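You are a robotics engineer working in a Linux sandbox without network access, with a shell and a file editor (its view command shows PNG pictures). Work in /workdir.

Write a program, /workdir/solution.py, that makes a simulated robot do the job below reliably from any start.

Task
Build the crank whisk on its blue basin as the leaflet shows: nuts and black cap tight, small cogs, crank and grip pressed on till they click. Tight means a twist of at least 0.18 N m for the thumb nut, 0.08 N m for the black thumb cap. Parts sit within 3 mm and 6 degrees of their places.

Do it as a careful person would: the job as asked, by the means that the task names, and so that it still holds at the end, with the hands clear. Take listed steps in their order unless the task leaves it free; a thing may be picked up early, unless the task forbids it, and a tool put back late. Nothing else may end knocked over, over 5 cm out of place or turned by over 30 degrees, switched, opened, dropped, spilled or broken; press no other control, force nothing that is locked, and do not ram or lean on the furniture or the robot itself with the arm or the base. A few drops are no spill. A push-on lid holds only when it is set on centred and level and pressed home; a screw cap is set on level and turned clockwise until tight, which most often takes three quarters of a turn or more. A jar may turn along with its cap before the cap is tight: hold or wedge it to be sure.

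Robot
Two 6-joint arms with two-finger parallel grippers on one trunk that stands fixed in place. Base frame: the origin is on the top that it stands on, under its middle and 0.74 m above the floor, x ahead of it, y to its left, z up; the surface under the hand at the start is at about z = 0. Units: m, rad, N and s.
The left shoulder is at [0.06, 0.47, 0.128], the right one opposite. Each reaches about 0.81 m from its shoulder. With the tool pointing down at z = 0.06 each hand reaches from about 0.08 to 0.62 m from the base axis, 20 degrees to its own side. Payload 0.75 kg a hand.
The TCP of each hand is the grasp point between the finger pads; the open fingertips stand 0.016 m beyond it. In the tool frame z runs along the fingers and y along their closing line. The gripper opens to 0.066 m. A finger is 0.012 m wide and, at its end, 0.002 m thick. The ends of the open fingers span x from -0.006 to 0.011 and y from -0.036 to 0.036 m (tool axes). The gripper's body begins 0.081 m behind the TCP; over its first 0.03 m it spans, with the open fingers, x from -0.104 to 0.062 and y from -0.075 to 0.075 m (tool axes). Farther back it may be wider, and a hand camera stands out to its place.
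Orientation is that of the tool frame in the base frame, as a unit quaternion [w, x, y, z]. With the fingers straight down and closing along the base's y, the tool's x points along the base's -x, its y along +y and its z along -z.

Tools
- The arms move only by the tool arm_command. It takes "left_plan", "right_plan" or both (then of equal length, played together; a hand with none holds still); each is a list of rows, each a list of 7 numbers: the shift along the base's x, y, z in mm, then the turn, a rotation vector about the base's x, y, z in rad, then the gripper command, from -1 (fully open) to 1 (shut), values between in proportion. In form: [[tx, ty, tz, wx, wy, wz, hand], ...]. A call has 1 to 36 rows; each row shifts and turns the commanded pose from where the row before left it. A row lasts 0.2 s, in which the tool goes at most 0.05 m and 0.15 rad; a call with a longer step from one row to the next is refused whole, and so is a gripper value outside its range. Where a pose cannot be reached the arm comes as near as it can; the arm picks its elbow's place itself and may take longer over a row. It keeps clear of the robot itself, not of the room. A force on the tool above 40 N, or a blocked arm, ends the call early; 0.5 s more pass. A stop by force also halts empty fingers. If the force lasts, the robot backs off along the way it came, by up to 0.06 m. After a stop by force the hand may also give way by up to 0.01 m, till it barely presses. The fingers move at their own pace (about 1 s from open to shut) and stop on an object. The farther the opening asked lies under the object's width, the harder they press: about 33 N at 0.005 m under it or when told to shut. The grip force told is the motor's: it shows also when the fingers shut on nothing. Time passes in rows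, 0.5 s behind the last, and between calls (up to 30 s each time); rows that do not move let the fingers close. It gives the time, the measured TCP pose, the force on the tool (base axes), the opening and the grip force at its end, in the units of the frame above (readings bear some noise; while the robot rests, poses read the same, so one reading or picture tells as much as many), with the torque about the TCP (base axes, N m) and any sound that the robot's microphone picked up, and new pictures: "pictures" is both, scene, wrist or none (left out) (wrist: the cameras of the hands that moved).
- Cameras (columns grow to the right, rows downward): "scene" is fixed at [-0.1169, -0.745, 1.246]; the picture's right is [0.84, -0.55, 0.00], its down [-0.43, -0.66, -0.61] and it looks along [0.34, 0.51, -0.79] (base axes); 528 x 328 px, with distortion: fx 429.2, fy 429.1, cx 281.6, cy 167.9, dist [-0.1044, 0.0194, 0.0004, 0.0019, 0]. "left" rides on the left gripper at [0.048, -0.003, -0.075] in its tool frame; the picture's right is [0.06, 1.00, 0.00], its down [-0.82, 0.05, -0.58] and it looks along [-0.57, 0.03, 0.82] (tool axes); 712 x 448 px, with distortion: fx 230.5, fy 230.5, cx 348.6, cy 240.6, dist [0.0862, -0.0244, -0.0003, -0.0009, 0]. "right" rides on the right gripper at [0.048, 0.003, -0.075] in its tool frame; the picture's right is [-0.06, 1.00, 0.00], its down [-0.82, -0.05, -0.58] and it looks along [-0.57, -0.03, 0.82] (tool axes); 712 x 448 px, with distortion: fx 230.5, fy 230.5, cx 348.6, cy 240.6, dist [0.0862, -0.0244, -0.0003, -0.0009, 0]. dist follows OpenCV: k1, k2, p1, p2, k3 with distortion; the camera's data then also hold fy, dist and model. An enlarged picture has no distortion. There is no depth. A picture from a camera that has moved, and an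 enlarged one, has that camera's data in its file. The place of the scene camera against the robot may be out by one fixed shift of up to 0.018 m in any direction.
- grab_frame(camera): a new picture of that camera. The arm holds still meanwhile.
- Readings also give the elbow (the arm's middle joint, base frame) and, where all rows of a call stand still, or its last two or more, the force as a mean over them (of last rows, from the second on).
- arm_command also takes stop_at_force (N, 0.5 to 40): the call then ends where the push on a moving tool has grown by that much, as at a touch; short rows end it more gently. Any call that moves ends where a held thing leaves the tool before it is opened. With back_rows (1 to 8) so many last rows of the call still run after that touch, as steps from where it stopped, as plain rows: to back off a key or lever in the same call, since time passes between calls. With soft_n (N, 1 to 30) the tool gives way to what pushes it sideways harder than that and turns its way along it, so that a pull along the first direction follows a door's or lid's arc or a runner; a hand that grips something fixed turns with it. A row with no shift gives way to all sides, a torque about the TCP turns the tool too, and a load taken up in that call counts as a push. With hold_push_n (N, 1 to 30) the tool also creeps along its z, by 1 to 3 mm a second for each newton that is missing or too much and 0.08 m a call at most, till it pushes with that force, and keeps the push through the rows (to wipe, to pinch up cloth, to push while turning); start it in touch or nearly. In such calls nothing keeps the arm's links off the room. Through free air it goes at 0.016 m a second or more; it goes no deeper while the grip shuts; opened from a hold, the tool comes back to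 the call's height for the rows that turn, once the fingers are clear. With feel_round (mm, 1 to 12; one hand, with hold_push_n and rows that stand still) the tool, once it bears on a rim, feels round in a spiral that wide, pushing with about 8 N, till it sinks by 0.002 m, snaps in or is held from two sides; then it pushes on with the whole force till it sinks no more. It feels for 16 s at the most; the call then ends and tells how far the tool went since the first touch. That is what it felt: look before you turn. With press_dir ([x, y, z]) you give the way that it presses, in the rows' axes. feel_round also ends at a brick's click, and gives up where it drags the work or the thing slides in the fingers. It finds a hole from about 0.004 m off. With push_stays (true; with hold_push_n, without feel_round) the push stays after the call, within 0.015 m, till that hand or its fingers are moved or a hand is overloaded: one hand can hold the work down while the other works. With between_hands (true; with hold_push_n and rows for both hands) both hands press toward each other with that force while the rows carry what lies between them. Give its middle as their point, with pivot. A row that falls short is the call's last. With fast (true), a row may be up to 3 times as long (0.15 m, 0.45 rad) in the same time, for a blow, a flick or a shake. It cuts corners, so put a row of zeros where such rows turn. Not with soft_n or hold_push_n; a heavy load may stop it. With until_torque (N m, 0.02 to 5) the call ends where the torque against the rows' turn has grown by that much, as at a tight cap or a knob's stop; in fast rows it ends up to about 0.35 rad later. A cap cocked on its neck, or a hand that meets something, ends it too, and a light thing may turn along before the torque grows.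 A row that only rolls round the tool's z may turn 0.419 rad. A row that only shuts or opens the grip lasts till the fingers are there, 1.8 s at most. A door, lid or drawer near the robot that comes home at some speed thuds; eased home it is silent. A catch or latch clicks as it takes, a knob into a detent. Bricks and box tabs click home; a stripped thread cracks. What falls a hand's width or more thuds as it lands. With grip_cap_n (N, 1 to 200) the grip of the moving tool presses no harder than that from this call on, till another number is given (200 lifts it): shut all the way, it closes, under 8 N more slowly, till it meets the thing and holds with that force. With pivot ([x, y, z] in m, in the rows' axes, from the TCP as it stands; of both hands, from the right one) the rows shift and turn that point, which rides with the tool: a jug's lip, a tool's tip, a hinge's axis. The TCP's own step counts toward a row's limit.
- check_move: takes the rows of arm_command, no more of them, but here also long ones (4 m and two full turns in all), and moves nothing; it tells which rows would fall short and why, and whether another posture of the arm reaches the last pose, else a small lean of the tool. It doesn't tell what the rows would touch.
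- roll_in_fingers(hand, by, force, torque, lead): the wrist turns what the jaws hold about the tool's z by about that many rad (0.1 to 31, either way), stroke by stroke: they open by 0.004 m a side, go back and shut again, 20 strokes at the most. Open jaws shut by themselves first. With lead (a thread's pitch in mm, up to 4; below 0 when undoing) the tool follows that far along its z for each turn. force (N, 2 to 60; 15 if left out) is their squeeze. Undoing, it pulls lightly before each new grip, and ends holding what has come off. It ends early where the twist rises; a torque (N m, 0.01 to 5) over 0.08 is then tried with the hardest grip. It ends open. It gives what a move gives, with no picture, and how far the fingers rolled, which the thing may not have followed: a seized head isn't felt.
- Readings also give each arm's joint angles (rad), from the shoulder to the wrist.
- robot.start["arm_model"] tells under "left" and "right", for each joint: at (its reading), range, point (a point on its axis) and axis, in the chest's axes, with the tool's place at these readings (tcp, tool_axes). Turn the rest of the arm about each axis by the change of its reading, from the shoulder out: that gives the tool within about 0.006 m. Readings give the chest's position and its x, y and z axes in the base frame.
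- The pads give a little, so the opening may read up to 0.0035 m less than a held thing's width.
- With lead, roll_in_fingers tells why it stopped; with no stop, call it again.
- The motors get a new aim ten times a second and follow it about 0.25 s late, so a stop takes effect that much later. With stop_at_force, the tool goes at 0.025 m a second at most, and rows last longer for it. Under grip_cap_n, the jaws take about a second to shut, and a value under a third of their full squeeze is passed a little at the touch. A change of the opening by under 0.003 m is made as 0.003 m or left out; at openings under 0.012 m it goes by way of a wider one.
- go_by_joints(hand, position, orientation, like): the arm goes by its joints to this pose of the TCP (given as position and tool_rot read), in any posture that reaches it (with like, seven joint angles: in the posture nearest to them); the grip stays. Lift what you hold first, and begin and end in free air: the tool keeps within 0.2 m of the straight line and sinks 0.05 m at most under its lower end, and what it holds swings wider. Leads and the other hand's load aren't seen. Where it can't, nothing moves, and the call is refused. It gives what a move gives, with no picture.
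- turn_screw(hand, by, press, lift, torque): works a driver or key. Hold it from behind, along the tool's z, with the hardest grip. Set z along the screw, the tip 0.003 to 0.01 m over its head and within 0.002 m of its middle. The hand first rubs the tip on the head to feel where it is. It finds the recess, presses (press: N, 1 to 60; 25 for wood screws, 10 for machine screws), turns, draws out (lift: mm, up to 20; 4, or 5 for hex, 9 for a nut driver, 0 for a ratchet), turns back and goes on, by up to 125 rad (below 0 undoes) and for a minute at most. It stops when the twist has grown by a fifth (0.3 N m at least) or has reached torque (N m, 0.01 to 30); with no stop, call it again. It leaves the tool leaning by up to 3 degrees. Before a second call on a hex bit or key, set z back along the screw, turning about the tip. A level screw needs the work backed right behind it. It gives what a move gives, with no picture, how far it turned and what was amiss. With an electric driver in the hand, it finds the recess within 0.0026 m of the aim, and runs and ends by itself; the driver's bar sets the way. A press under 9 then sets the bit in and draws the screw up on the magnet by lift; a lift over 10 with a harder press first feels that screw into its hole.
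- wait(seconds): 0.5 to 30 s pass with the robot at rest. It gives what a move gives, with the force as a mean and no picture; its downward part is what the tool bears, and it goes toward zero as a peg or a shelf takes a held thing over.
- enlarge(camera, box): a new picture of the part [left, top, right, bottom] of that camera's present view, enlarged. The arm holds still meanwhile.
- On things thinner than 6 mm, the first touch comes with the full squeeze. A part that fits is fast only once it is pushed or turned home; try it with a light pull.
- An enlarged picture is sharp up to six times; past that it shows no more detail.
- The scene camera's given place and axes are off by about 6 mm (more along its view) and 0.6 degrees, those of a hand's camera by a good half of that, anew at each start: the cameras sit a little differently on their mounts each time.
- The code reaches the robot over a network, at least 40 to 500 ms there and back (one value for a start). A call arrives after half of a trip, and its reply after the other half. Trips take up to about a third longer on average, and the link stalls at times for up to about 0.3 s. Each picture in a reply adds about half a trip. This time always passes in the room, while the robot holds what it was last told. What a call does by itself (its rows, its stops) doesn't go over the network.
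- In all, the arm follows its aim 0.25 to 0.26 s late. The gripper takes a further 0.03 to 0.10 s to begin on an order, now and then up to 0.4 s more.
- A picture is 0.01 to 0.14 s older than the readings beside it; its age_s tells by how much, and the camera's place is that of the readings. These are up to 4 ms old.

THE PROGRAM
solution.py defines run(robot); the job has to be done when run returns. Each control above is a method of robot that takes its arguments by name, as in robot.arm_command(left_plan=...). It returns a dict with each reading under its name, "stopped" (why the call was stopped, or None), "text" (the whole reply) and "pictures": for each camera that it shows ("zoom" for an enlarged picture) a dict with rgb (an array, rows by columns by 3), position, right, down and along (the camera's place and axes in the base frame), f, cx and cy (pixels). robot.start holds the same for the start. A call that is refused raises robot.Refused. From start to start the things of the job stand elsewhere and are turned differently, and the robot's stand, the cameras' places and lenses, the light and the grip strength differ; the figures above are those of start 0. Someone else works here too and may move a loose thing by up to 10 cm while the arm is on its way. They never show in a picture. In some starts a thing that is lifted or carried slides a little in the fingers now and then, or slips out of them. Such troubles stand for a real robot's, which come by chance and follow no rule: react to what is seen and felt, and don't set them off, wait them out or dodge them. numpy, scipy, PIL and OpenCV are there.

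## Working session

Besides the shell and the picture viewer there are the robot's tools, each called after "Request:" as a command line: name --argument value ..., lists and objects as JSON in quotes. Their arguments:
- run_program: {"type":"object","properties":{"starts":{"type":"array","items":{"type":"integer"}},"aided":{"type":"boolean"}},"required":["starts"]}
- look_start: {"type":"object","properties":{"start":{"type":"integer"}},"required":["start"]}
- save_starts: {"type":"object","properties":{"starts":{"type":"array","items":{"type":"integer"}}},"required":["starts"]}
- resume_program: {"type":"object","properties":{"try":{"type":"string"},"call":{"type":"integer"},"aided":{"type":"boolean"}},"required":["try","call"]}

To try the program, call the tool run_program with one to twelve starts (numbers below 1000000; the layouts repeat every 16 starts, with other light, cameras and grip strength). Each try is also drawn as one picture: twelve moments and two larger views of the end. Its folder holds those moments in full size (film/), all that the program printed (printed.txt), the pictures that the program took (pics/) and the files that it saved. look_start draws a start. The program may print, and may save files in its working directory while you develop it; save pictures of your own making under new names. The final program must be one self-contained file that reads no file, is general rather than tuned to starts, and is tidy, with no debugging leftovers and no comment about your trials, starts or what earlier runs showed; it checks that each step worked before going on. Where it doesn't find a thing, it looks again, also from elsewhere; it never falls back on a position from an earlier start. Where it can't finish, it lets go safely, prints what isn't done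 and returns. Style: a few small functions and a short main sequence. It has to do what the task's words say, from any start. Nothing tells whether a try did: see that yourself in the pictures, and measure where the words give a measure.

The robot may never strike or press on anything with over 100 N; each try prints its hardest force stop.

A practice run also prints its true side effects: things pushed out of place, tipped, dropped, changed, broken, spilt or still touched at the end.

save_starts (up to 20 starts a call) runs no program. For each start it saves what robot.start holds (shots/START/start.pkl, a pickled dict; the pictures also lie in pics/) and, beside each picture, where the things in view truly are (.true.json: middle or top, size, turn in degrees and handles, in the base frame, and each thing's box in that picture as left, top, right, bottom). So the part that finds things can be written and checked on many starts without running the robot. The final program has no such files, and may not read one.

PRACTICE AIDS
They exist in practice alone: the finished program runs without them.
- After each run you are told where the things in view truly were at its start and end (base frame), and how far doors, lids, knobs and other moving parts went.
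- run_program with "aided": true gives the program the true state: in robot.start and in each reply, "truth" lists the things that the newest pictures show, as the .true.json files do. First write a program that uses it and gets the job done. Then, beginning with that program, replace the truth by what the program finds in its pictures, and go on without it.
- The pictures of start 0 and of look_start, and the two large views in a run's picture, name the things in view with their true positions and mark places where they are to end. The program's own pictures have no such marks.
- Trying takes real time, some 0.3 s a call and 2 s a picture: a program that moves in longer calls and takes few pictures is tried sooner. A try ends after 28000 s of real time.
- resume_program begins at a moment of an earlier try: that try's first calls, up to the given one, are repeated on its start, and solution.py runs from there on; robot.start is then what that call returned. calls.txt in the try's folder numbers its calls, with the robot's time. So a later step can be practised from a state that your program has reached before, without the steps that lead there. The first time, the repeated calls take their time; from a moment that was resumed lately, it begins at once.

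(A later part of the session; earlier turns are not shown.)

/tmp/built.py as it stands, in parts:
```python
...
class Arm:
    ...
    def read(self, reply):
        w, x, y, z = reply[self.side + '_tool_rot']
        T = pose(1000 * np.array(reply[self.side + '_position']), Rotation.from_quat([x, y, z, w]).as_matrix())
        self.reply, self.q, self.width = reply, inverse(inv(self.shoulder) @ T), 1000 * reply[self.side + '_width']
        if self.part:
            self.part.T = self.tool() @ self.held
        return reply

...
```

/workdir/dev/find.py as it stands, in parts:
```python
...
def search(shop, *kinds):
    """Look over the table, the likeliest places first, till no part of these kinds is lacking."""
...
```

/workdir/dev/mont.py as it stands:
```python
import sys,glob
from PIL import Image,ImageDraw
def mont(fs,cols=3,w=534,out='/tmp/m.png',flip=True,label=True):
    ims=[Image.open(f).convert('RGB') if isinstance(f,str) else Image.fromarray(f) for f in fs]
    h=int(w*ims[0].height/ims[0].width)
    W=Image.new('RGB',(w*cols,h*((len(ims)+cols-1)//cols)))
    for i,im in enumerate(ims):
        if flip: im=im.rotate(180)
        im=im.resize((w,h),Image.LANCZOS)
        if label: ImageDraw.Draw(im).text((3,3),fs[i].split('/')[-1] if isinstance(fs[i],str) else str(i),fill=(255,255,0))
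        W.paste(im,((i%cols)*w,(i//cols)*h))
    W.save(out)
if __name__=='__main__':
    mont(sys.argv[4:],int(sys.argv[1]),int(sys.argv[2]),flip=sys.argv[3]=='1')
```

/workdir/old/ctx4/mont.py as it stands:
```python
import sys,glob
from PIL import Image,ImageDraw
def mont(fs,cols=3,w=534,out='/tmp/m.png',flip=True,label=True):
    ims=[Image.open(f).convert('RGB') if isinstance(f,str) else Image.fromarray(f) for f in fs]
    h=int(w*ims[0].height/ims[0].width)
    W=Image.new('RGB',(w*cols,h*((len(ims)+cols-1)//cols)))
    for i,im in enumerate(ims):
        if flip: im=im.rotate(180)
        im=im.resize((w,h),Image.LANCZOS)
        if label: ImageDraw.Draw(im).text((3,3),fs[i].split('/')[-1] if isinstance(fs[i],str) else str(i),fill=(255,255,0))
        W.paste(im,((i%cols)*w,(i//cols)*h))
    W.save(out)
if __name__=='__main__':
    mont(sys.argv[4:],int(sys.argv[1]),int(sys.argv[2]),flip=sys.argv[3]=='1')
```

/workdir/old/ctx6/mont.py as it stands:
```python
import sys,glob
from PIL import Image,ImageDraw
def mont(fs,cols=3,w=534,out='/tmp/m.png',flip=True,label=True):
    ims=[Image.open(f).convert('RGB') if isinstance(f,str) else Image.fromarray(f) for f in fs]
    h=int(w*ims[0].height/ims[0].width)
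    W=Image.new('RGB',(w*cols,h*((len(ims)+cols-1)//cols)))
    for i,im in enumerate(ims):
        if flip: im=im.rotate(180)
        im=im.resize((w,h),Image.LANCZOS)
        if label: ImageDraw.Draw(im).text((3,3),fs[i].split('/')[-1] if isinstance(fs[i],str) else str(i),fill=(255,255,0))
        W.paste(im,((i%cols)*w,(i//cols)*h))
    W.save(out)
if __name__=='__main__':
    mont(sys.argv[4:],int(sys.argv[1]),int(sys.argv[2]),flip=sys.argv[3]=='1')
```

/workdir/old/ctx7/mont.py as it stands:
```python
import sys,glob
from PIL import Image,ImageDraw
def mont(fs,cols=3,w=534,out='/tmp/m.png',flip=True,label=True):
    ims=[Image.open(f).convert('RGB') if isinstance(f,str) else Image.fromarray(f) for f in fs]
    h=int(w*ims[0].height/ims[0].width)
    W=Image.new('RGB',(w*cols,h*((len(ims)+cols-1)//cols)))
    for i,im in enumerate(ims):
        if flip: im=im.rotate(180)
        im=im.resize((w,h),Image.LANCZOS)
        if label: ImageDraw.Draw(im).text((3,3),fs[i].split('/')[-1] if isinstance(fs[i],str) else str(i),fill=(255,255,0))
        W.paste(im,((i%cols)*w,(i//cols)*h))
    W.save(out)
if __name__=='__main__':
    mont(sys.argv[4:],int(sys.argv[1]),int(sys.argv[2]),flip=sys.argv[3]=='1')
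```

```bash
cd /workdir && cat runs/03[5-8]_start*/log.txt | grep -o -i -E "heard[^.;]*" | sort | uniq -c | sort -rn | head; for f in runs/038_start*/log.txt runs/037_start*/log.txt runs/036_start*/log.txt; do awk '/  see /{k=$0; sub(/.*  see /,"",k); split(k,a," "); if(a[1]!="whisk")kind=a[1]} /PRESS/{m="press"} /  held /{m="held"} /TIGHTEN/{m="tight"} /heard/{h=$0; sub(/.*heard/,"",h); print kind, m, substr(h,1,12)}' $f; done | sort | uniq -c; cat dev/dbg.py | head -80
```

```text
     68 heard: snap
     11 crank press : snap
     11 grip press : snap
     26 small press : snap
import numpy as np, cv2, pickle, os, traceback
np.set_printoptions(precision=2, suppress=True, linewidth=220)
STATE = dict(n=0, robot=None, quiet=False)
def log(*a):
    if STATE['quiet']: return
    with open('log.txt', 'a') as f: print(*[round(x, 3) if isinstance(x, (float, np.floating)) else x for x in a], file=f)
def overlay(v, items):
    im = v.rgb.copy()
    for it, c in zip(items, [(0, 255, 0), (255, 0, 255), (0, 255, 255), (255, 255, 0)] * 9):
        P, D = v.edges(it[0], it[1], most=1500)
        u = np.round(v.pixels(P)).astype(int)
        im[u[:, 1], u[:, 0]] = c
    return im
def keep(v, items, tag):
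    if STATE['quiet']: return
    STATE['n'] += 1
    os.makedirs('k', exist_ok=True)
    cv2.imwrite(f"k/{STATE['n']:04d}_{tag}.jpg", overlay(v, items)[:, :, ::-1], [cv2.IMWRITE_JPEG_QUALITY, 90])
    log(f"   [k{STATE['n']}]")
def pack(v, **k):
    return dict(png=cv2.imencode('.png', v.rgb)[1], f=v.f, centre=v.centre, T=v.T, q=getattr(v, 'q', None), tool=v.screens[0][1] if v.screens else None, **k)
NAMES = {'whisk bridge': 'bridge', 'wire beater': 'beater', 'splash guard': 'guard', 'drive cog': 'drive', 'cog housing': 'housing', 'small cog': 'cog', 'thumb nut': 'nut', 'crank arm': 'crank', 'black thumb cap': 'cap', 'crank grip': 'grip'}
def truths(robot):
    """name, centre in the room's frame, record"""
    T = robot.start['truth']; b = [t for t in T if 'basin' in t['name']][0]
    a = np.radians(b['yaw'] + 90); R = np.array([[np.cos(a), np.sin(a), 0], [-np.sin(a), np.cos(a), 0], [0, 0, 1]])
    return [(NAMES[t['name']], R @ (np.array(t['centre']) - np.array(b['centre']) * [1, 1, 0]) * 1000, t) for t in T if t['name'] in NAMES]
def extra(r):
    import re
    return ' | '.join(l for l in r['text'].split('\n') if not re.match(r'(left_|right_|chest |t: |(left|right) joints allow|truth|stops so far[^|]*N$|$)', l))[:500]
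def room_frame(truth):
    b = [t for t in truth if 'basin' in t['name']][0]
    a = np.radians(b['yaw'] + 90); T = np.eye(4)
    T[:3, :3] = [[np.cos(a), -np.sin(a), 0], [np.sin(a), np.cos(a), 0], [0, 0, 1]]; T[:2, 3] = np.array(b['centre'][:2]) * 1000
    return T
KNAME = {'bridge': 'whisk bridge', 'beater': 'wire beater', 'guard': 'splash guard', 'drive cog': 'drive cog', 'housing': 'cog housing', 'small cog': 'small cog', 'thumb nut': 'thumb nut', 'crank': 'crank arm', 'thumb cap': 'black thumb cap', 'grip': 'crank grip', 'basin': 'eared whisking basin'}
def truth_of(arm, kind, T):
    tr = STATE.get('truth')
    if not tr or 'room' not in STATE: return ''
    c = T[:3, :3] @ kind.middle + T[:3, 3]; Ri = np.linalg.inv(STATE['room'])
    C = [(Ri[:3, :3] @ (np.array(t['centre']) * 1000) + Ri[:3, 3], t) for t in tr if t['name'] == KNAME[kind.name]]
    if not C: return ''
    p, t = min(C, key=lambda e: np.linalg.norm(e[0] - c))
    return f"| err {c - p} tilt {np.degrees(np.arccos(np.clip(T[2, 2], -1, 1))):.1f}/{t['tilt']} yaw {t['yaw']}"
class Spy:
    """counts calls, keeps the newest truth"""
    def __init__(self, robot, n=0):
        self.r, self.start, self.Refused, self.n, self.t = robot, robot.start, robot.Refused, n, robot.start.get('t', 0)
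    def __getattr__(self, name):
        f = getattr(self.r, name)
        def call(**k):
            self.n += 1
            r = f(**k)
            self.t = r.get('t', self.t)
            if r.get('truth'): STATE['truth'] = r['truth']
            return r
        return call
def checkpoint(shop, tag):
    spy = shop.arms[0].robot
    if 'start_truth' in STATE and 'room' not in STATE: STATE['room'] = room_frame(STATE['start_truth'])
    r = spy.wait(seconds=.5)
    arms = [{k: v for k, v in a.__dict__.items() if k not in ('robot', 'reply', 'part', 'lens')} for a in shop.arms]
    os.makedirs('ck', exist_ok=True)
    pickle.dump(dict(arms=arms, lens=[dict(a.lens, rgb=np.zeros(a.lens['rgb'].shape[:2] + (0,))) for a in shop.arms], lead=shop.lead,
                     parts=[(p.kind.name, {k: v for k, v in p.__dict__.items() if k != 'kind'}) for p in shop.parts], room=STATE.get('room'), n=spy.n),
                open(f"ck/{r['t']:.1f}_{spy.n}.pkl", 'wb'))
    log(f'== CK {tag} call {spy.n} t {r["t"]}')
def unpickle(f, g, spy=None):
    d = pickle.load(open(f, 'rb')); kinds = {k.name: k for k in g.values() if isinstance(k, g['Kind'])}
    shop = g['Shop'].__new__(g['Shop']); shop.arms, shop.parts, shop.lead, shop.chance = [], [], d['lead'], 0
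    for ad, lens in zip(d['arms'], d['lens']):
        a = g['Arm'].__new__(g['Arm']); a.__dict__.update(ad); a.robot, a.part, a.lens, a.clicked = spy, None, lens, False; shop.arms.append(a)
        if spy: a.read(spy.start)
    for n, pd in d['parts']:
        p = g['Part'].__new__(g['Part']); p.__dict__.update(pd); p.kind = kinds[n]; shop.parts.append(p)
    shop.basin, shop.leaflet = shop.parts[:2]; shop.basin.fast = True
    if spy: shop.mishaps = g['Failed'], spy.Refused, ValueError, cv2.error
    if d['room'] is not None: STATE['room'] = d['room']
    if spy: spy.n = d['n']
    return shop
```

```bash
cd /workdir && cat > /tmp/g1.py <<'E'
import glob,re,numpy as np
np.set_printoptions(precision=1,suppress=True)
def vec(s): return np.array(s.split(),float)
rows=[]
for f in sorted(glob.glob('runs/03[2-8]_start*/log.txt')):
    L=open(f).read().split('\n'); w=g=on=None; kind=None
    for l in L:
        if 'see whisk' in l and 'err [' in l: w=(vec(re.search(r'err \[(.*?)\]',l)[1]), float(re.search(r'yaw (\S+)',l)[1]))
        elif '  see ' in l:
            kind=l.split()[1]
            if kind=='guard' and 'err [' in l: g=(vec(re.search(r'err \[(.*?)\]',l)[1]), float(re.search(r'yaw (\S+)',l)[1]))
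        if l.startswith('  on '): on=vec(re.search(r'\[(.*?)\]',l)[1])
        if l.startswith('  travel'): side=l.split()[1]
        if l.startswith('  seated') and kind=='guard':
            off=vec(re.search(r'\[(.*?)\]',l)[1])
            print(f[5:17].ljust(13),side.ljust(5),'far ' if g[1]<0 else 'near','on',on[:3],'seated',off[:2],round(off[5],1),'relerr',(g[0]-w[0])[:2],'true',off[:2]-(g[0]-w[0])[:2])
            rows.append([g[1]<0,*on[:2],*off[:2],*(g[0]-w[0])[:2]])
rows=np.array(rows)
for k in (0,1):
    r=rows[rows[:,0]==k]; print(k,len(r),r.mean(0).round(2),r.std(0).round(2))
E
python /tmp/g1.py; cat dev/plan.py | cut -c1-200
```

```text
032_start48/  left  far  on [-0.7 -1.1  1.2] seated [-0.8 -1.3] -0.5 relerr [ 0.  -0.1] true [-0.8 -1.2]
032_start48/  right near on [ 0.6 -1.8  1.2] seated [ 0.1 -0.6] 0.3 relerr [-0.6  0.6] true [ 0.7 -1.2]
032_start58/  right far  on [-0.4  0.8  1.2] seated [-0.1  0.5] 0.1 relerr [-1.2  0.8] true [ 1.1 -0.3]
032_start58/  right near on [ 0.1  0.3 -4. ] seated [-1.   0.7] 0.6 relerr [-13.8   3. ] true [12.8 -2.2]
032_start60/  right far  on [0.9 1.1 1.2] seated [0.8 1.6] -0.5 relerr [-0.4  0.5] true [1.2 1.1]
032_start60/  right near on [1.1 1.3 2.1] seated [1.1 1.8] -0.0 relerr [-0.8  0.2] true [1.9 1.6]
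034_start52/  left  far  on [-0.6  0.3  2.1] seated [-0.3  0.9] 0.1 relerr [0.8 0. ] true [-1.1  0.9]
034_start52/  right near on [-0.4  0.4  3.9] seated [-0.6  1.8] -0.4 relerr [-0.1  1.4] true [-0.5  0.5]
034_start53/  left  far  on [ 0.8 -0.8  0.7] seated [0.1 0.2] 1.5 relerr [1.2 0.9] true [-1.1 -0.7]
034_start53/  right near on [ 0.1 -0.8  2.5] seated [1.1 0.3] 0.2 relerr [1.5 0.7] true [-0.4 -0.4]
035_start71/  right far  on [ 1.1 -0.7  0.3] seated [1.2 0.5] -1.3 relerr [-0.2 -0.1] true [1.4 0.6]
035_start71/  left  far  on [ 1.1 -0.7  0.3] seated [ 1.8 -0.1] 0.1 relerr [-109.2    3.4] true [111.   -3.5]
035_start72/  left  far  on [-0.7 -1.1  2.3] seated [ 0.2 -0.7] 0.5 relerr [-1.  -2.6] true [1.2 1.8]
035_start72/  right far  on [-0.7 -1.1  2.3] seated [2.1 0.4] 0.0 relerr [-108.7  -13. ] true [110.9  13.5]
035_start75/  right far  on [ 0.4 -0.6  2.3] seated [-1.1 -1.7] 0.6 relerr [-33.6 142.3] true [  32.5 -144. ]
035_start75/  right far  on [ 0.4 -0.6  2.3] seated [1.7 0.7] 0.2 relerr [-140.2  143.6] true [ 141.9 -142.9]
035_start77/  right far  on [-0. -0.  1.] seated [-0.5 -0.6] 0.8 relerr [-0.5  1.2] true [-0.  -1.7]
035_start77/  right near on [1.3 0.3 2.1] seated [0.6 1.2] 0.2 relerr [-1.1  0.8] true [1.7 0.4]
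037_start81/  left  far  on [-0.3 -0.5  0.8] seated [ 0.1 -0.9] -0.1 relerr [-0.9 -0.3] true [ 1.1 -0.6]
037_start81/  right near on [-0.8  0.5  2.4] seated [-1.   0.9] 0.4 relerr [-0.6  0.4] true [-0.3  0.4]
037_start82/  left  far  on [ 0.8 -0.4  1.4] seated [ 0.9 -0.4] -0.6 relerr [ 0.7 -0.2] true [ 0.2 -0.2]
037_start82/  right near on [ 1.2  3.  -0. ] seated [1.  2.4] -0.1 relerr [-0.4  0.5] true [1.5 1.9]
037_start89/  right far  on [ 0.5  0.5 -0.9] seated [-0.5  1. ] 0.7 relerr [-0.2  0.9] true [-0.4  0.1]
037_start94/  right far  on [0.4 0.6 0.4] seated [0.4 0.4] -0.1 relerr [-0.4 -0.7] true [0.9 1.1]
037_start94/  right near on [-0.6 -0.   2.6] seated [-0.5  0.7] 0.1 relerr [-1.  -0.3] true [0.5 1. ]
038_start102  right far  on [-1.1  0.3  2.2] seated [1.  0.9] -0.6 relerr [-0.5  0.4] true [1.5 0.5]
038_start102  right near on [1.4 1.1 1.8] seated [1.3 0.8] -0.4 relerr [-0.4  0. ] true [1.7 0.8]
038_start106  left  far  on [-0.9 -1.4  0.9] seated [-1.5 -0.8] 0.2 relerr [ 0.4 -1.1] true [-2.   0.3]
038_start106  right near on [-0.5  0.1  2. ] seated [-0.6  1. ] 0.4 relerr [-0.2  0. ] true [-0.4  1. ]
038_start108  right far  on [1.  1.2 2.1] seated [0.3 1.1] 0.8 relerr [0.2 0.5] true [0.2 0.6]
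038_start108  right near on [-0.8  1.7  1.2] seated [-1.1  1.1] 0.3 relerr [0.3 0.4] true [-1.5  0.7]
038_start88/  right far  on [-0.6  1.2  1.7] seated [-0.7  1.2] 0.6 relerr [-0.9 -0.1] true [0.2 1.3]
038_start88/  right near on [-0.8  0.7 -0.1] seated [-0.5  0.8] 0.2 relerr [0.7 0.7] true [-1.2  0.2]
038_start95/  right far  on [-0.9  0.1  0.6] seated [-1.4  0.4] 0.5 relerr [-0.7  1.4] true [-0.7 -1. ]
038_start95/  right near on [0.2 1.8 3.9] seated [-0.1  1.9] 0.3 relerr [-0.6  1.2] true [0.6 0.7]
038_start96/  left  far  on [-0.7 -1.5 -0.3] seated [ 1.2 -1. ] -0.2 relerr [0.8 0.1] true [ 0.4 -1.1]
038_start96/  right near on [ 0.9 -1.1  3.1] seated [0.6 0.9] -0.3 relerr [ 0.3 -1.3] true [0.4 2.2]
038_start99/  left  far  on [ 0.1 -0.4  1. ] seated [0.3 0.4] 0.3 relerr [0.2 1.2] true [ 0.2 -0.8]
038_start99/  right near on [-0.3 -0.5 -0.5] seated [-0.1 -0.4] -0.0 relerr [0.  0.9] true [-0.1 -1.3]
0 16 [ 0.   0.2  0.4  0.   1.  -1.1  0.6] [0.  0.8 1.2 0.8 0.8 3.3 0.9]
1 23 [  1.    0.   -0.2   0.2   0.1 -17.1  12.1] [ 0.   0.7  0.8  1.   0.9 40.5 40.5]
from find import *  # DEV

# ---------------------------------------------------------------- choosing a grasp

ROOM = 7        # kept free at either side of a part while the jaws come
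RELAY = 18      # the cost of laying a part down and taking it anew
LEANS = np.arange(-180, 180, 7.5)

def tool_at(point, ways, leans):
    """Tool poses with the pads at that point, for each direction of the jaws and each lean (degrees)."""
    R = about(Z, np.radians(ways))[:, None] @ about(Y, np.radians(leans)) @ DOWN
    return pose(point, R.reshape(-1, 3, 3)) @ pose(-PAD)

@lru_cache
def grasps(kind):
    """Tool poses in the part's frame at which only the pads touch it; its width there, and the cost."""
    found, aloft = [], pose(Z * 1000)
    for point, width, ways, cost in kind.holds:
        G = tool_at(point, ways, LEANS)
        found += [(g, width, cost) for g in G[hand(width + 6).clearance(aloft @ G, apply(aloft, kind.dots)) > 0]]
    return [np.array(column) for column in zip(*found)]

def effort(arm, T, widths, cloud, lift, margin=25):
    """How awkward and tight the tool poses T[grasp, way] are. Only each grasp's ways within a margin of its best count."""
    cost = np.maximum(strain(arm, T), strain(arm, raised(T, lift))) + 15 * T[..., 2, 1] ** 2
    wanted, free = cost <= np.minimum(cost.min(1, keepdims=True) + margin, 45), np.full(cost.shape, -9.)
    for width in np.unique(widths[wanted.any(1)]):
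        chosen = wanted & (widths == width)[:, None]
        free[chosen] = hand(width).clearance(T[chosen], cloud)
    return cost + np.maximum(3 - free / 2, 0) ** 2 + 1e3 * (free < -2.5)

def free_spots(shop, radius, others):
    """A few places with room for a thing of that radius, well within reach and off the board's edge."""
    P = grid(440, 20)
    room, edge = others.query(P[:, :2])[0] - radius, abs(off_board(P)) - radius
    reach = np.array([norm((P - arm.base[:3, 3])[:, :2], axis=1) for arm in shop.arms])
    merits = np.minimum(room, 90) - abs(reach.min(0) - 380) / 4 + 30 * (reach.max(0) < 500)
    merits += 3 * np.minimum(room - 15, 0) + 3 * np.minimum(edge, 0) - 1e3 * (abs(P[:, 0] + 50) > 210)
    return P[best_few(P, shop.vary(merits / 5), 5, 150)]

def laybys(shop, part):
    """Poses in which the part can lie in free places, and the cost of leaving it so."""
    kind, others, options = part.kind, cKDTree(shop.cloud(part)[:, :2]), []
    for spot in free_spots(shop, kind.radius, others):
        for R in kind.postures:
            for A in about(Z, np.radians(ANY_WAY[::24 if kind.round and abs(R[2, 2]) > .99 else 2])) @ R:
                dots = spot + (kind.dots - kind.middle) @ A.T
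                if others.query(dots[:, :2])[0].min() > 15 and not np.ptp(floor(dots)):
                    options.append((pose(spot + Z * (floor(spot) - dots[:, 2].min()) - A @ kind.middle, A), 6 * (R[2, 2] < .99)))
    if not options:
        raise Failed('no place is free')
    return [np.array(column) for column in zip(*options)]

def route(shop, part, goal):
    """The first leg of the easiest way to bring the part to the goal, if need be by way of the table.

    Gives the cost, the arm, the grasp, its width, the pose to bring the part to, and whether that is the goal."""
    kind = part.kind
    G, widths, own = grasps(kind)
    alike, cloud = kind.ways @ G[:, None], shop.cloud(part)

    def costs(place, room, cloud, lift, margin):
        return shop.vary(np.array([effort(arm, place @ alike, widths + room, cloud, lift, margin) for arm in shop.arms]))

    take = costs(part.T, 2 * ROOM, shop.cloud(), 30, 25) + own[:, None]
    places, left = [goal], np.zeros(1)
    put = np.array([costs(goal, 8, cloud, kind.clear, 25) + 2 * np.arccos(np.clip(-G[:, 2, 2:3], -1, 1)) ** 2])
    if (take.min(-1) + put[0].min(-1)).min() > RELAY + 8:
        lying, penalty = laybys(shop, part)
        places += list(lying)
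        put = np.r_[put, [costs(place, 2 * ROOM, cloud, 30, 0) for place in lying]]
        left, least = np.r_[0, np.full(len(lying), np.inf)], put.min(-1)
        for _ in range(4):
            onward = (least + left[:, None, None]).min(0)
            left[1:] = (least[1:] + own + onward).min((1, 2)) + RELAY + penalty
    total = take.min(-1) + put.min(-1) + left[:, None, None]
    k, a, g = np.unravel_index(total.argmin(), total.shape)
    first, second = kind.ways[take[a, g].argmin()], kind.ways[put[k, a, g].argmin()]
    log('  route', kind.name, total.min(), 'direct', total[0].min(), shop.arms[a].side, 'take', take[a, g].min(), 'put', put[k, a, g].min(), 'left', left[k], 'G', G[g][:3, 2], widths[g], 'to', places[
    return total.min(), shop.arms[a], first @ G[g], widths[g], places[k] @ second @ inv(first), k == 0

def nearest_layby(shop, arm):
    """Where the part can best be left as it lies in the hand."""
    lying, penalty = laybys(shop, arm.part)
    places = lying[:, None] @ arm.part.kind.ways
    widths = np.full(len(lying), round(arm.width) + 10)
    cost = effort(arm, places @ inv(arm.held), widths, shop.cloud(arm.part), 30, 3) + penalty[:, None]
    return places[np.unravel_index(cost.argmin(), cost.shape)]
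```

```bash
cd /workdir/runs/039_start209/pics && ls *.png | sort -n | tail -112 | head -72 > /tmp/l.txt; python /workdir/dev/mont.py 8 240 1 $(cat /tmp/l.txt)
```

```text
(no output)
```

View /tmp/m.png

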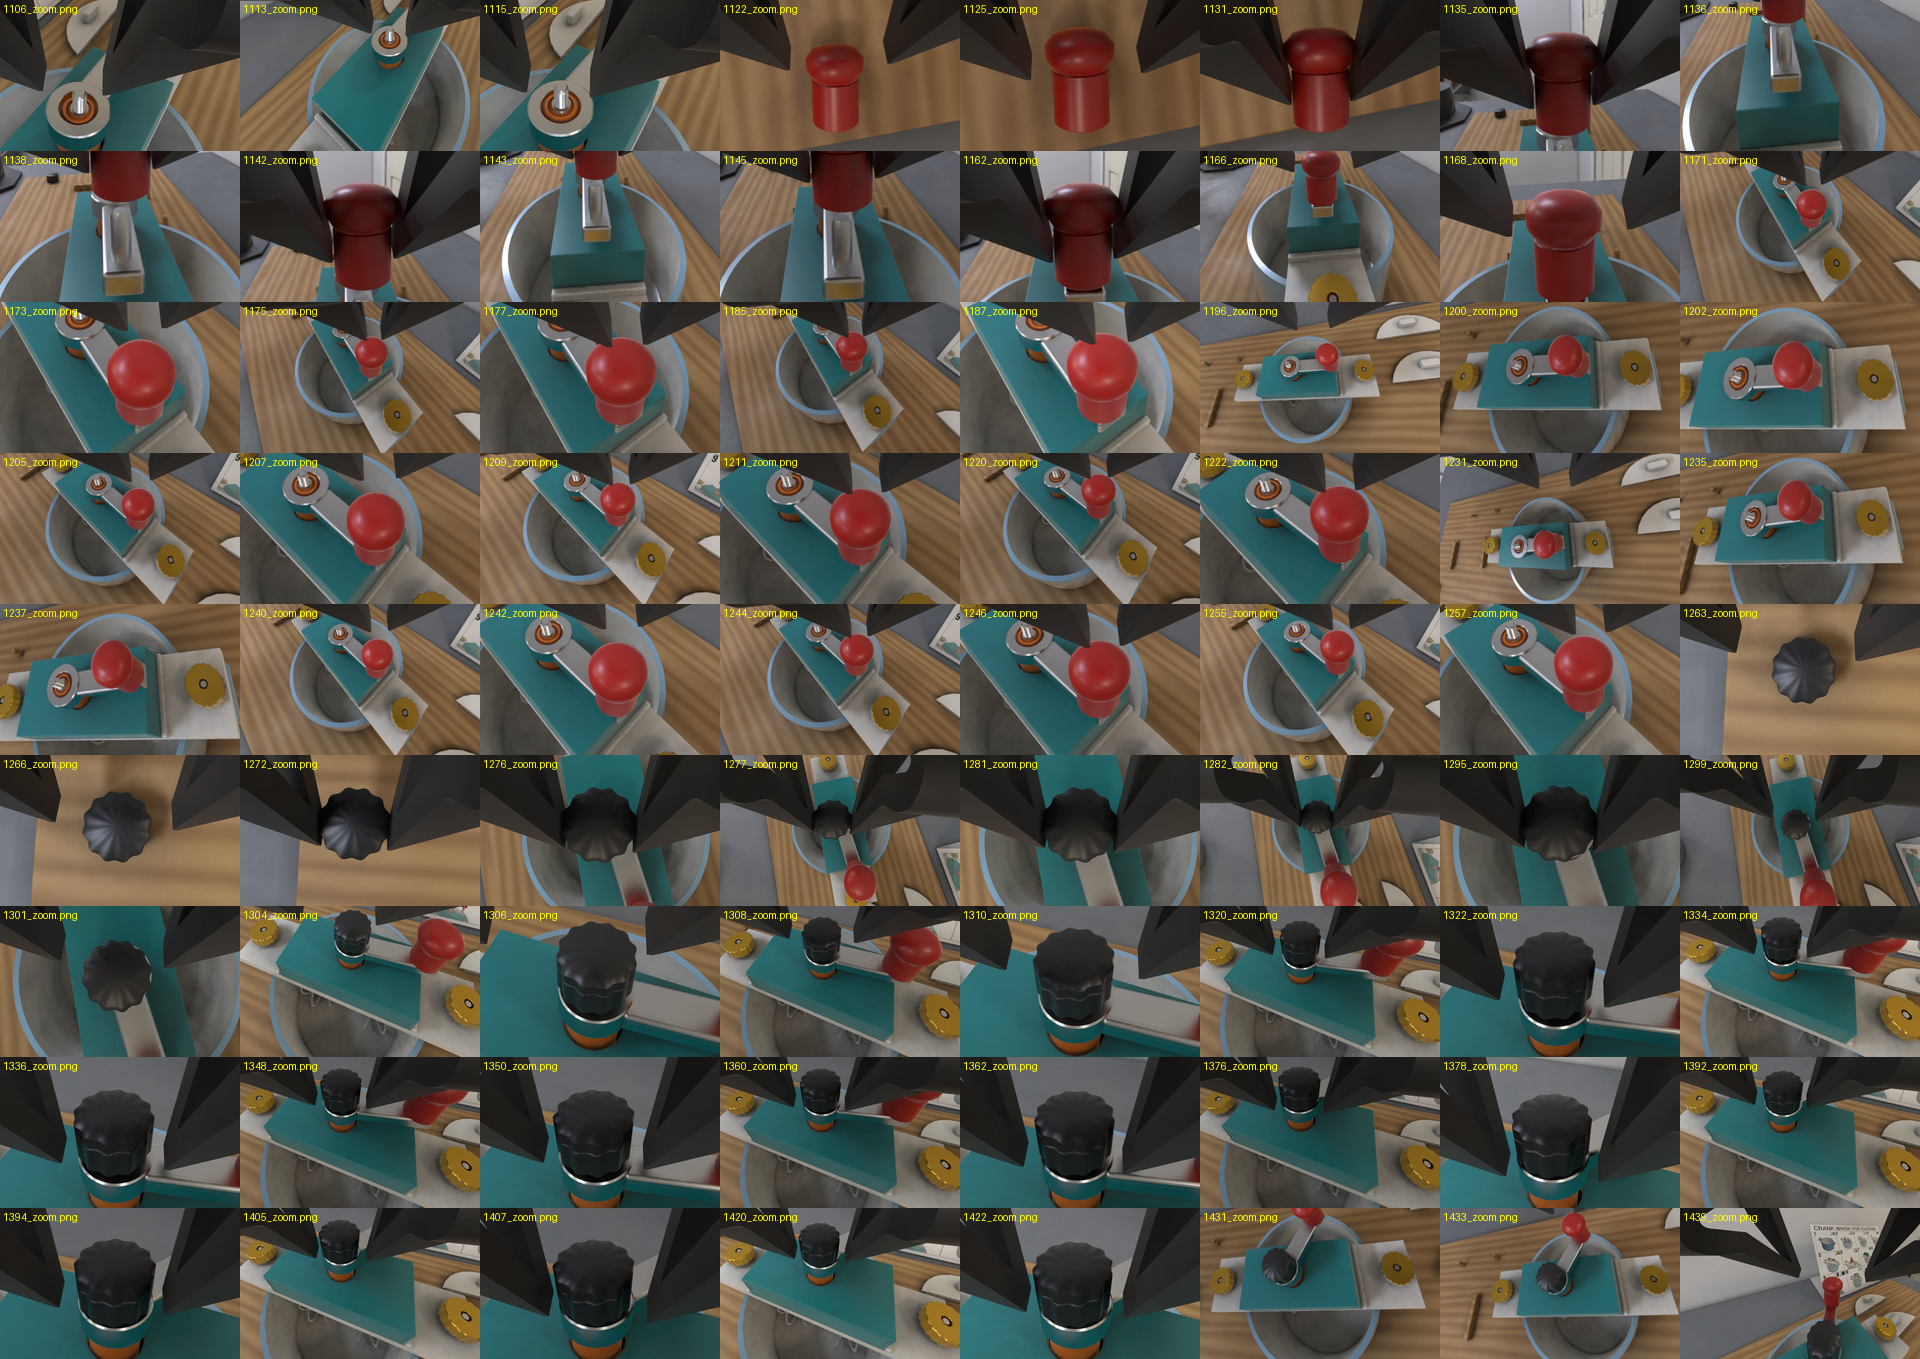

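```bash
cd /workdir && python - <<'E'
import re
for s in range(200,210):
    L=[l.split() for l in open(f'runs/039_start{s}/calls.txt')]
    t=[float(l[1]) for l in L]; n=[l[3] for l in L]
    out=[]
    for i in range(4,len(L)-4):
        if n[i]=='go_by_joints' and n[i+1]=='arm_command' and n[i+2]=='enlarge':
            k=0
            while n[i-1-k]=='arm_command' and 1.75<t[i-1-k]-t[i-2-k]<3.2: k+=1
            if k and t[i]>900: out.append(f"{t[i]:.0f}:"+'/'.join(f'{t[j]-t[j-1]:.1f}' for j in range(i-k,i)))
    print(s,' '.join(out))
E
grep -h -A6 "PRESS" runs/038_start*/log.txt | grep -c press; grep -h "  press " runs/03[5-8]_start*/log.txt | awk '{print $2,$3}' | sort | uniq -c
```

```text
200 940:2.1 1241:2.5 1602:2.4 1633:2.4/2.3 1697:2.4 1721:2.3/2.2 1794:2.4 1858:2.3 1903:2.0 1926:2.4/2.3 1980:2.4 2005:2.2/2.3 2070:2.1 2127:2.2 2393:2.1 2468:2.3
201 1032:2.1/2.0 1099:2.0/2.1 1286:2.0/2.1 1350:2.1/2.0 1392:2.2
202 928:2.0 1279:2.0 1311:2.3/2.2 1363:2.1 1386:1.8/2.2/2.3 1469:2.5 1518:2.4 1596:2.3 1624:2.3/2.3 1681:2.3/2.3/2.3 1745:2.3/2.2/2.1 1808:2.3/2.3/1.9 1860:2.3/2.2/2.5 1917:2.2/2.3/2.2 1974:2.3/2.3/1.8
203 1108:2.1/2.2 1181:2.3/2.2 1367:2.2/2.2 1456:2.1/2.2 1502:1.9
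204 999:2.0/2.0 1048:2.0/2.0 1205:2.0/2.0 1265:2.0/2.0
205 1043:2.2/2.0 1104:2.0/2.0 1276:2.0/2.0 1344:2.0/2.0
206 1310:2.4/2.3 1374:1.8 1400:2.4/2.3 1482:1.8 1648:2.3/2.4 1743:2.4/2.3
207 1000:2.1/2.0 1067:2.1/2.0/2.1 1249:2.1/2.1 1314:2.1/2.1
208 1085:2.0 1108:2.2/2.2 1157:1.9 1180:2.2/2.2 1530:2.3 1558:2.2/2.2 1637:2.2/2.2 1687:2.3 1724:2.1 1750:1.8 1777:2.0 1799:2.0 1821:2.0 1842:2.0 1864:2.0 2004:2.3 2074:2.2
209 1202:2.1/2.2 1254:2.3 1278:2.2/2.2 1378:2.3 1425:2.2 1468:2.3 1494:2.1/2.2 1565:2.7 1585:2.2/2.1 1626:2.2/2.2/1.8 2035:1.9 2248:1.8
0
     66 12 False
      2 12 True
      1 22 False
     65 22 True
      1 30 True
```

```bash
cd /workdir && python - <<'E'
for s in (200,203,206,207,208,209):
    L=[l.split() for l in open(f'runs/039_start{s}/calls.txt')]
    import glob
    P=sorted(int(f.split('/')[-1].split('_')[0]) for f in glob.glob(f'runs/039_start{s}/pics/*_zoom.png'))
    t=[float(l[1]) for l in L]; n=[l[3][:2] for l in L]
    en=[i for i in range(len(n)) if n[i]=='en']
    out=[]
    for i in range(len(n)-6):
        if n[i]=='go' and n[i-1]=='en' and n[i+1]=='ar' and (n[i+2:i+5]==['ar','go','ar'] or t[i+1]-t[i]>1.4) and t[i]>150:
            k=sum(e<i for e in en)
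            out.append(f'{t[i]:.0f}s pic {P[k-1] if k<=len(P) else None}')
    print(s,len(en),len(P),out)
E
```

```text
200 317 317 ['738s pic 572', '1447s pic 972']
203 307 307 ['1014s pic 713']
206 325 325 ['1556s pic 985']
207 316 316 []
208 317 317 ['1291s pic 919', '1381s pic 970']
209 329 329 ['1590s pic 1187', '1631s pic 1222', '2059s pic 1519', '2099s pic 1546']
```

```bash
cd /workdir && python - <<'E'
import glob,sys
sys.path.insert(0,'dev')
from mont import mont
fs=[]
for s,p in ((200,572),(200,972),(206,985),(208,919),(208,970),(209,1519),(209,1546)):
    P=sorted(int(f.split('/')[-1].split('_')[0]) for f in glob.glob(f'runs/039_start{s}/pics/*_zoom.png'))
    k=P.index(p)
    fs+=[f'runs/039_start{s}/pics/{q:03d}_zoom.png' for q in P[k-3:k+3]]
mont(fs,6,320)
E
```

```text
(no output)
```

View /tmp/m.png

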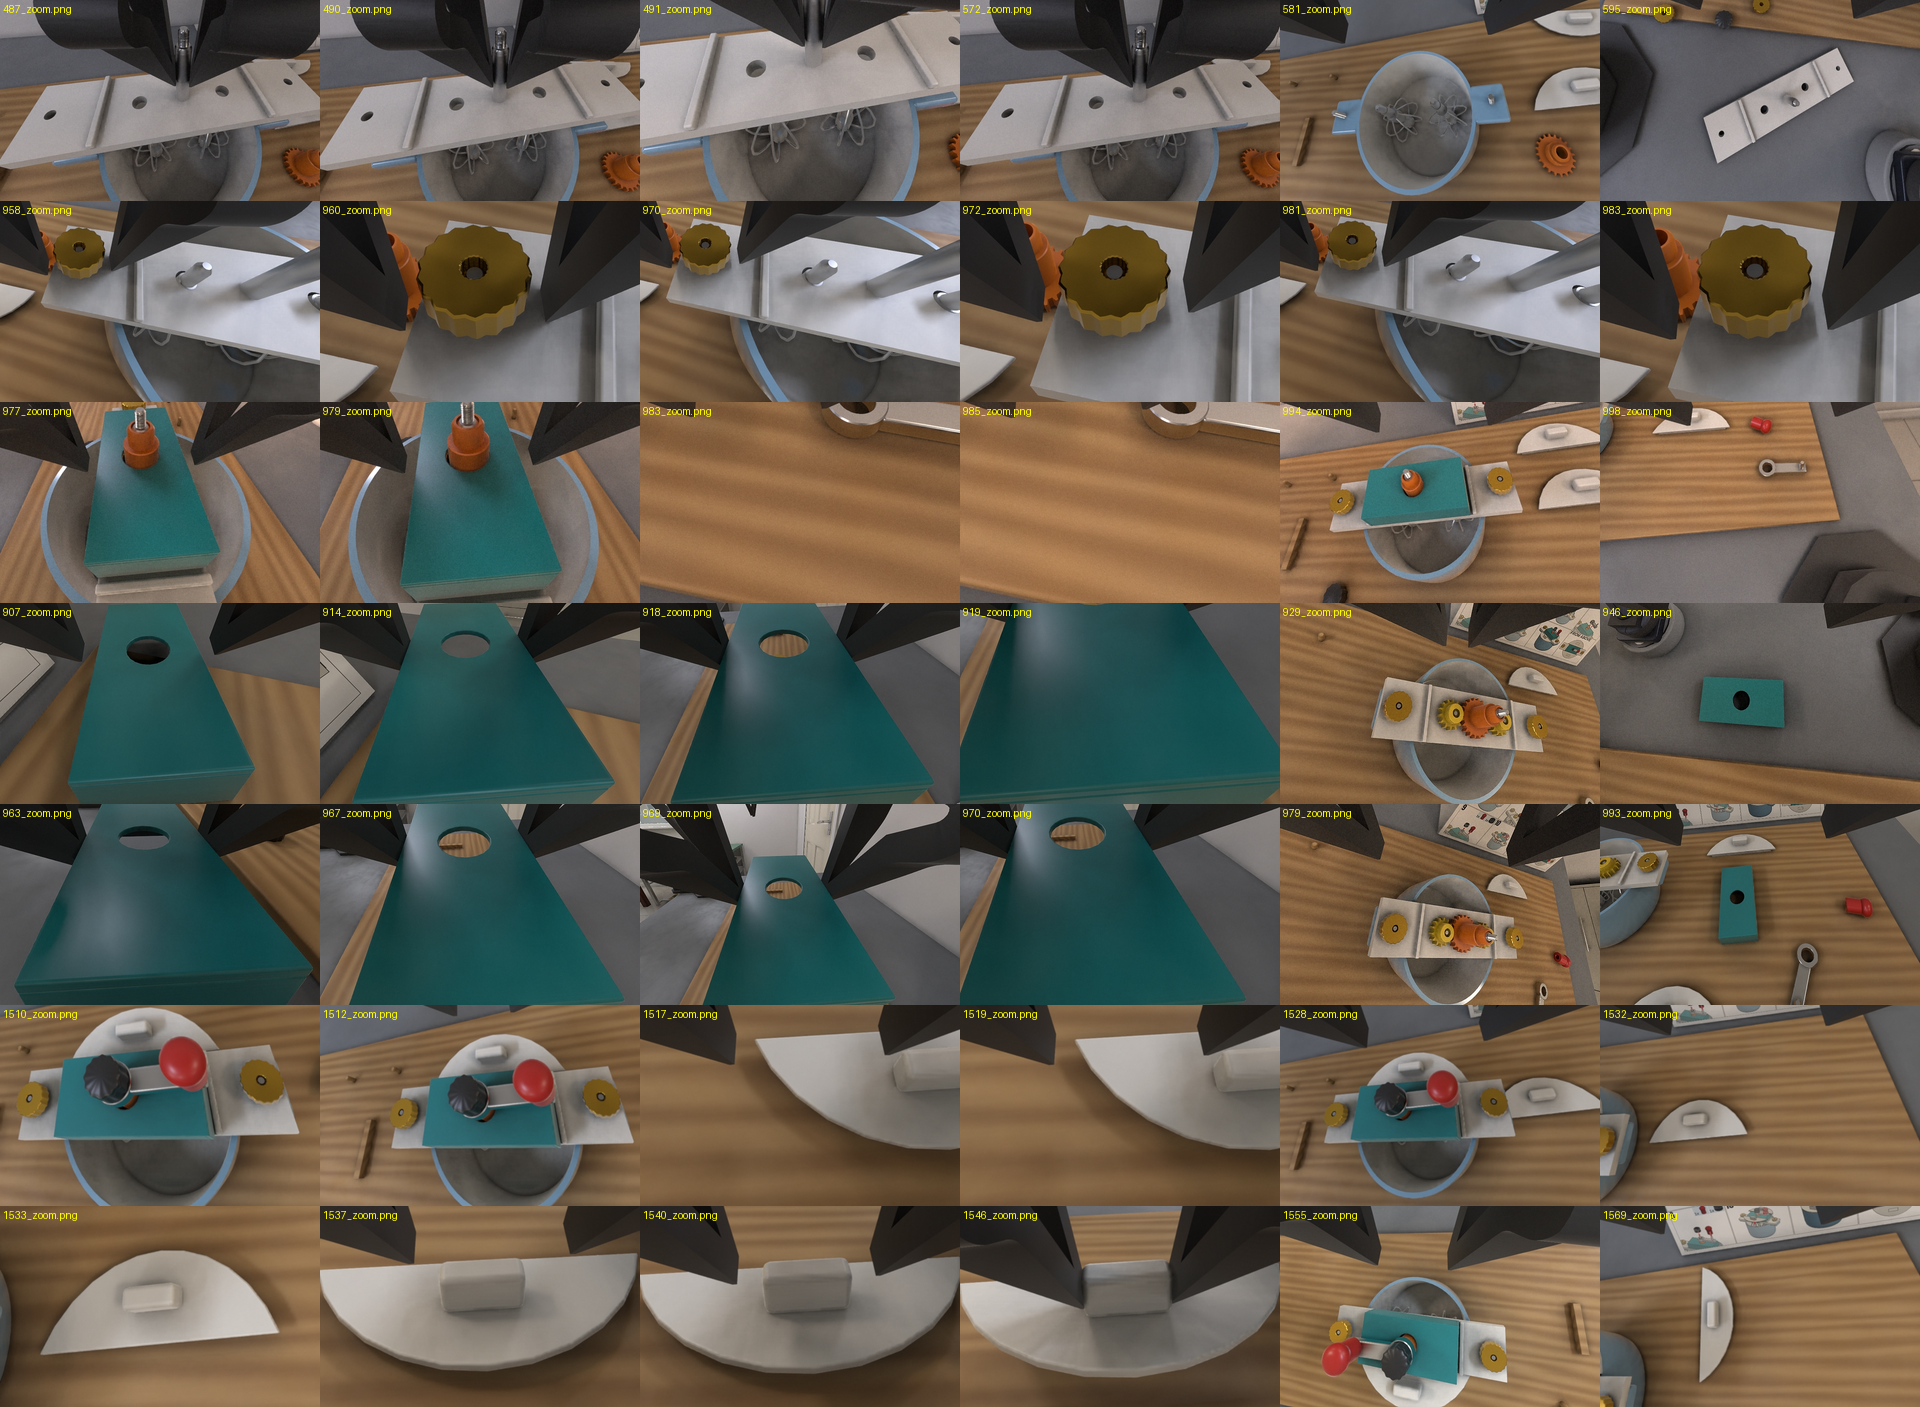

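```bash
cd /workdir && mkdir -p old/ctx9 && cp dev/*.py solution.py old/ctx9/ && sed -n 1,75p dev/core.py | cut -c1-160 | grep -n -A4 -E "def (ring|raised|apply|grid|cube)" ; grep -n -A3 -E "^def (ring|raised|apply|grid|cube|gap|box)" dev/core.py | cut -c1-170; cat /tmp/t34.py | head -40; grep -h -A14 "route housing" runs/03[5-8]_start*/log.txt | grep -E "route housing|see whisk" | cut -c1-130 | sed -E 's/direct.*G /G /; s/ at .*//' | paste - - | cut -c1-140 | head -40
```

```text
40:def apply(T, P):
41-    return np.asarray(P) @ np.swapaxes(T[..., :3, :3], -1, -2) + (T[:, None, :3, 3] if T.ndim > 2 else T[:3, 3])
42-
43-def nudge(T, step):
44-    """T shifted by step[:3] and turned about its own origin by step[3:]."""
--
47:def raised(T, by):
48-    return pose(np.multiply.outer(by, Z)) @ T
49-
50-def gap(A, B):
51-    """The step that nudges B to A."""
40:def apply(T, P):
41-    return np.asarray(P) @ np.swapaxes(T[..., :3, :3], -1, -2) + (T[:, None, :3, 3] if T.ndim > 2 else T[:3, 3])
42-
43-def nudge(T, step):
--
47:def raised(T, by):
48-    return pose(np.multiply.outer(by, Z)) @ T
49-
50:def gap(A, B):
51-    """The step that nudges B to A."""
52-    R = A[..., :3, :3] @ np.swapaxes(B[..., :3, :3], -1, -2)
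53-    twist = Rotation.from_matrix(R.reshape(-1, 3, 3)).as_rotvec().reshape(R.shape[:-1])
--
79:def ring(r, z, x=0, y=0, n=32):
80-    a = np.arange(n) * 2 * np.pi / n
81-    return np.c_[x + r * np.cos(a), y + r * np.sin(a), np.full(n, z)]
82-
--
93:def box(x0, x1, y0, y1, z0, z1):
94-    return prism([(x0, y0), (x1, y0), (x1, y1), (x0, y1)], z0, z1)
95-
96-def star(count, *marks):
from sv import *
d='/workdir/runs/038_start96'
n=re.search(r'CK searched call (\d+)',open(d+'/log.txt').read())[1]
shop=load(d+f'/ck/*_{n}.pkl')
for kind in STEPS:
    for seat in kind.seats:
        goal=shop.place(kind,seat); part=shop.loose(kind)[0]
        c,arm,G,w,place,direct=route(shop,part,goal)
        arm.part,arm.held,arm.width=part,inv(G),w-1.5
        e=effort(arm,(place@inv(arm.held))[None,None],np.round([arm.width]),shop.cloud(part),kind.narrow)
        print(kind.name,direct,round(c,1),e.round(1),bool(e>1e3),nearest_layby(shop,arm)[:3,3].round(), end=' | '); arm.part=None
        part.T,part.seat,part.fast=goal,seat,True
  route housing 0.568 G [ 0.    0.13 -0.99] 56 to [  1.74  -0.26 117.6 ] [0. 0. 1	  route housing 1.053 G [ 0.    0.38 -0.92] 56 to [  1.85 
  route housing 1.075 G [-0.   -0.26 -0.97] 56 to [ -0.78  -4.59 116.99] [0. 0. 1	  route housing 1.356 G [-0.   -0.26 -0.97] 56 to [ -0.39 
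  route housing 0.192 G [ 0.    0.13 -0.99] 56 to [  0.29  -2.04 117.53] [0. 0. 1	  route housing 1.281 G [ 0.    0.38 -0.92] 56 to [  1.53 
  route housing 2.167 G [-0.   -0.5  -0.87] 56 to [  2.22 -10.63 117.5 ] [0. 0. 1	  route housing 1.03 G [ 0.    0.38 -0.92] 56 to [  0.44  
  route housing 1.112 G [-0.   -0.26 -0.97] 56 to [ -0.78   0.17 116.74] [0. 0. 1	  route housing 0.953 G [ 0.    0.26 -0.97] 56 to [  2.99 
  route housing 1.013 G [ 0.    0.26 -0.97] 56 to [  0.61   0.43 117.54] [0. 0. 1.	  route housing 1.246 G [-0.   -0.26 -0.97] 56 to [ -2.84
  route housing 1.486 G [-0.   -0.38 -0.92] 56 to [  1.79  -0.16 117.51] [0. 0. 1	  route housing 0.634 G [-0.   -0.13 -0.99] 56 to [  0.17 
  route housing 1.029 G [ 0.    0.38 -0.92] 56 to [  0.6   -0.24 117.4 ] [0. 0. 1	  route housing 0.989 G [ 0.    0.26 -0.97] 56 to [  3.5  
  route housing 1.675 G [-0.   -0.38 -0.92] 56 to [  2.02  11.91 116.64] [0. 0. 1	  route housing 1.246 G [ 0.    0.38 -0.92] 56 to [  0.62 
```

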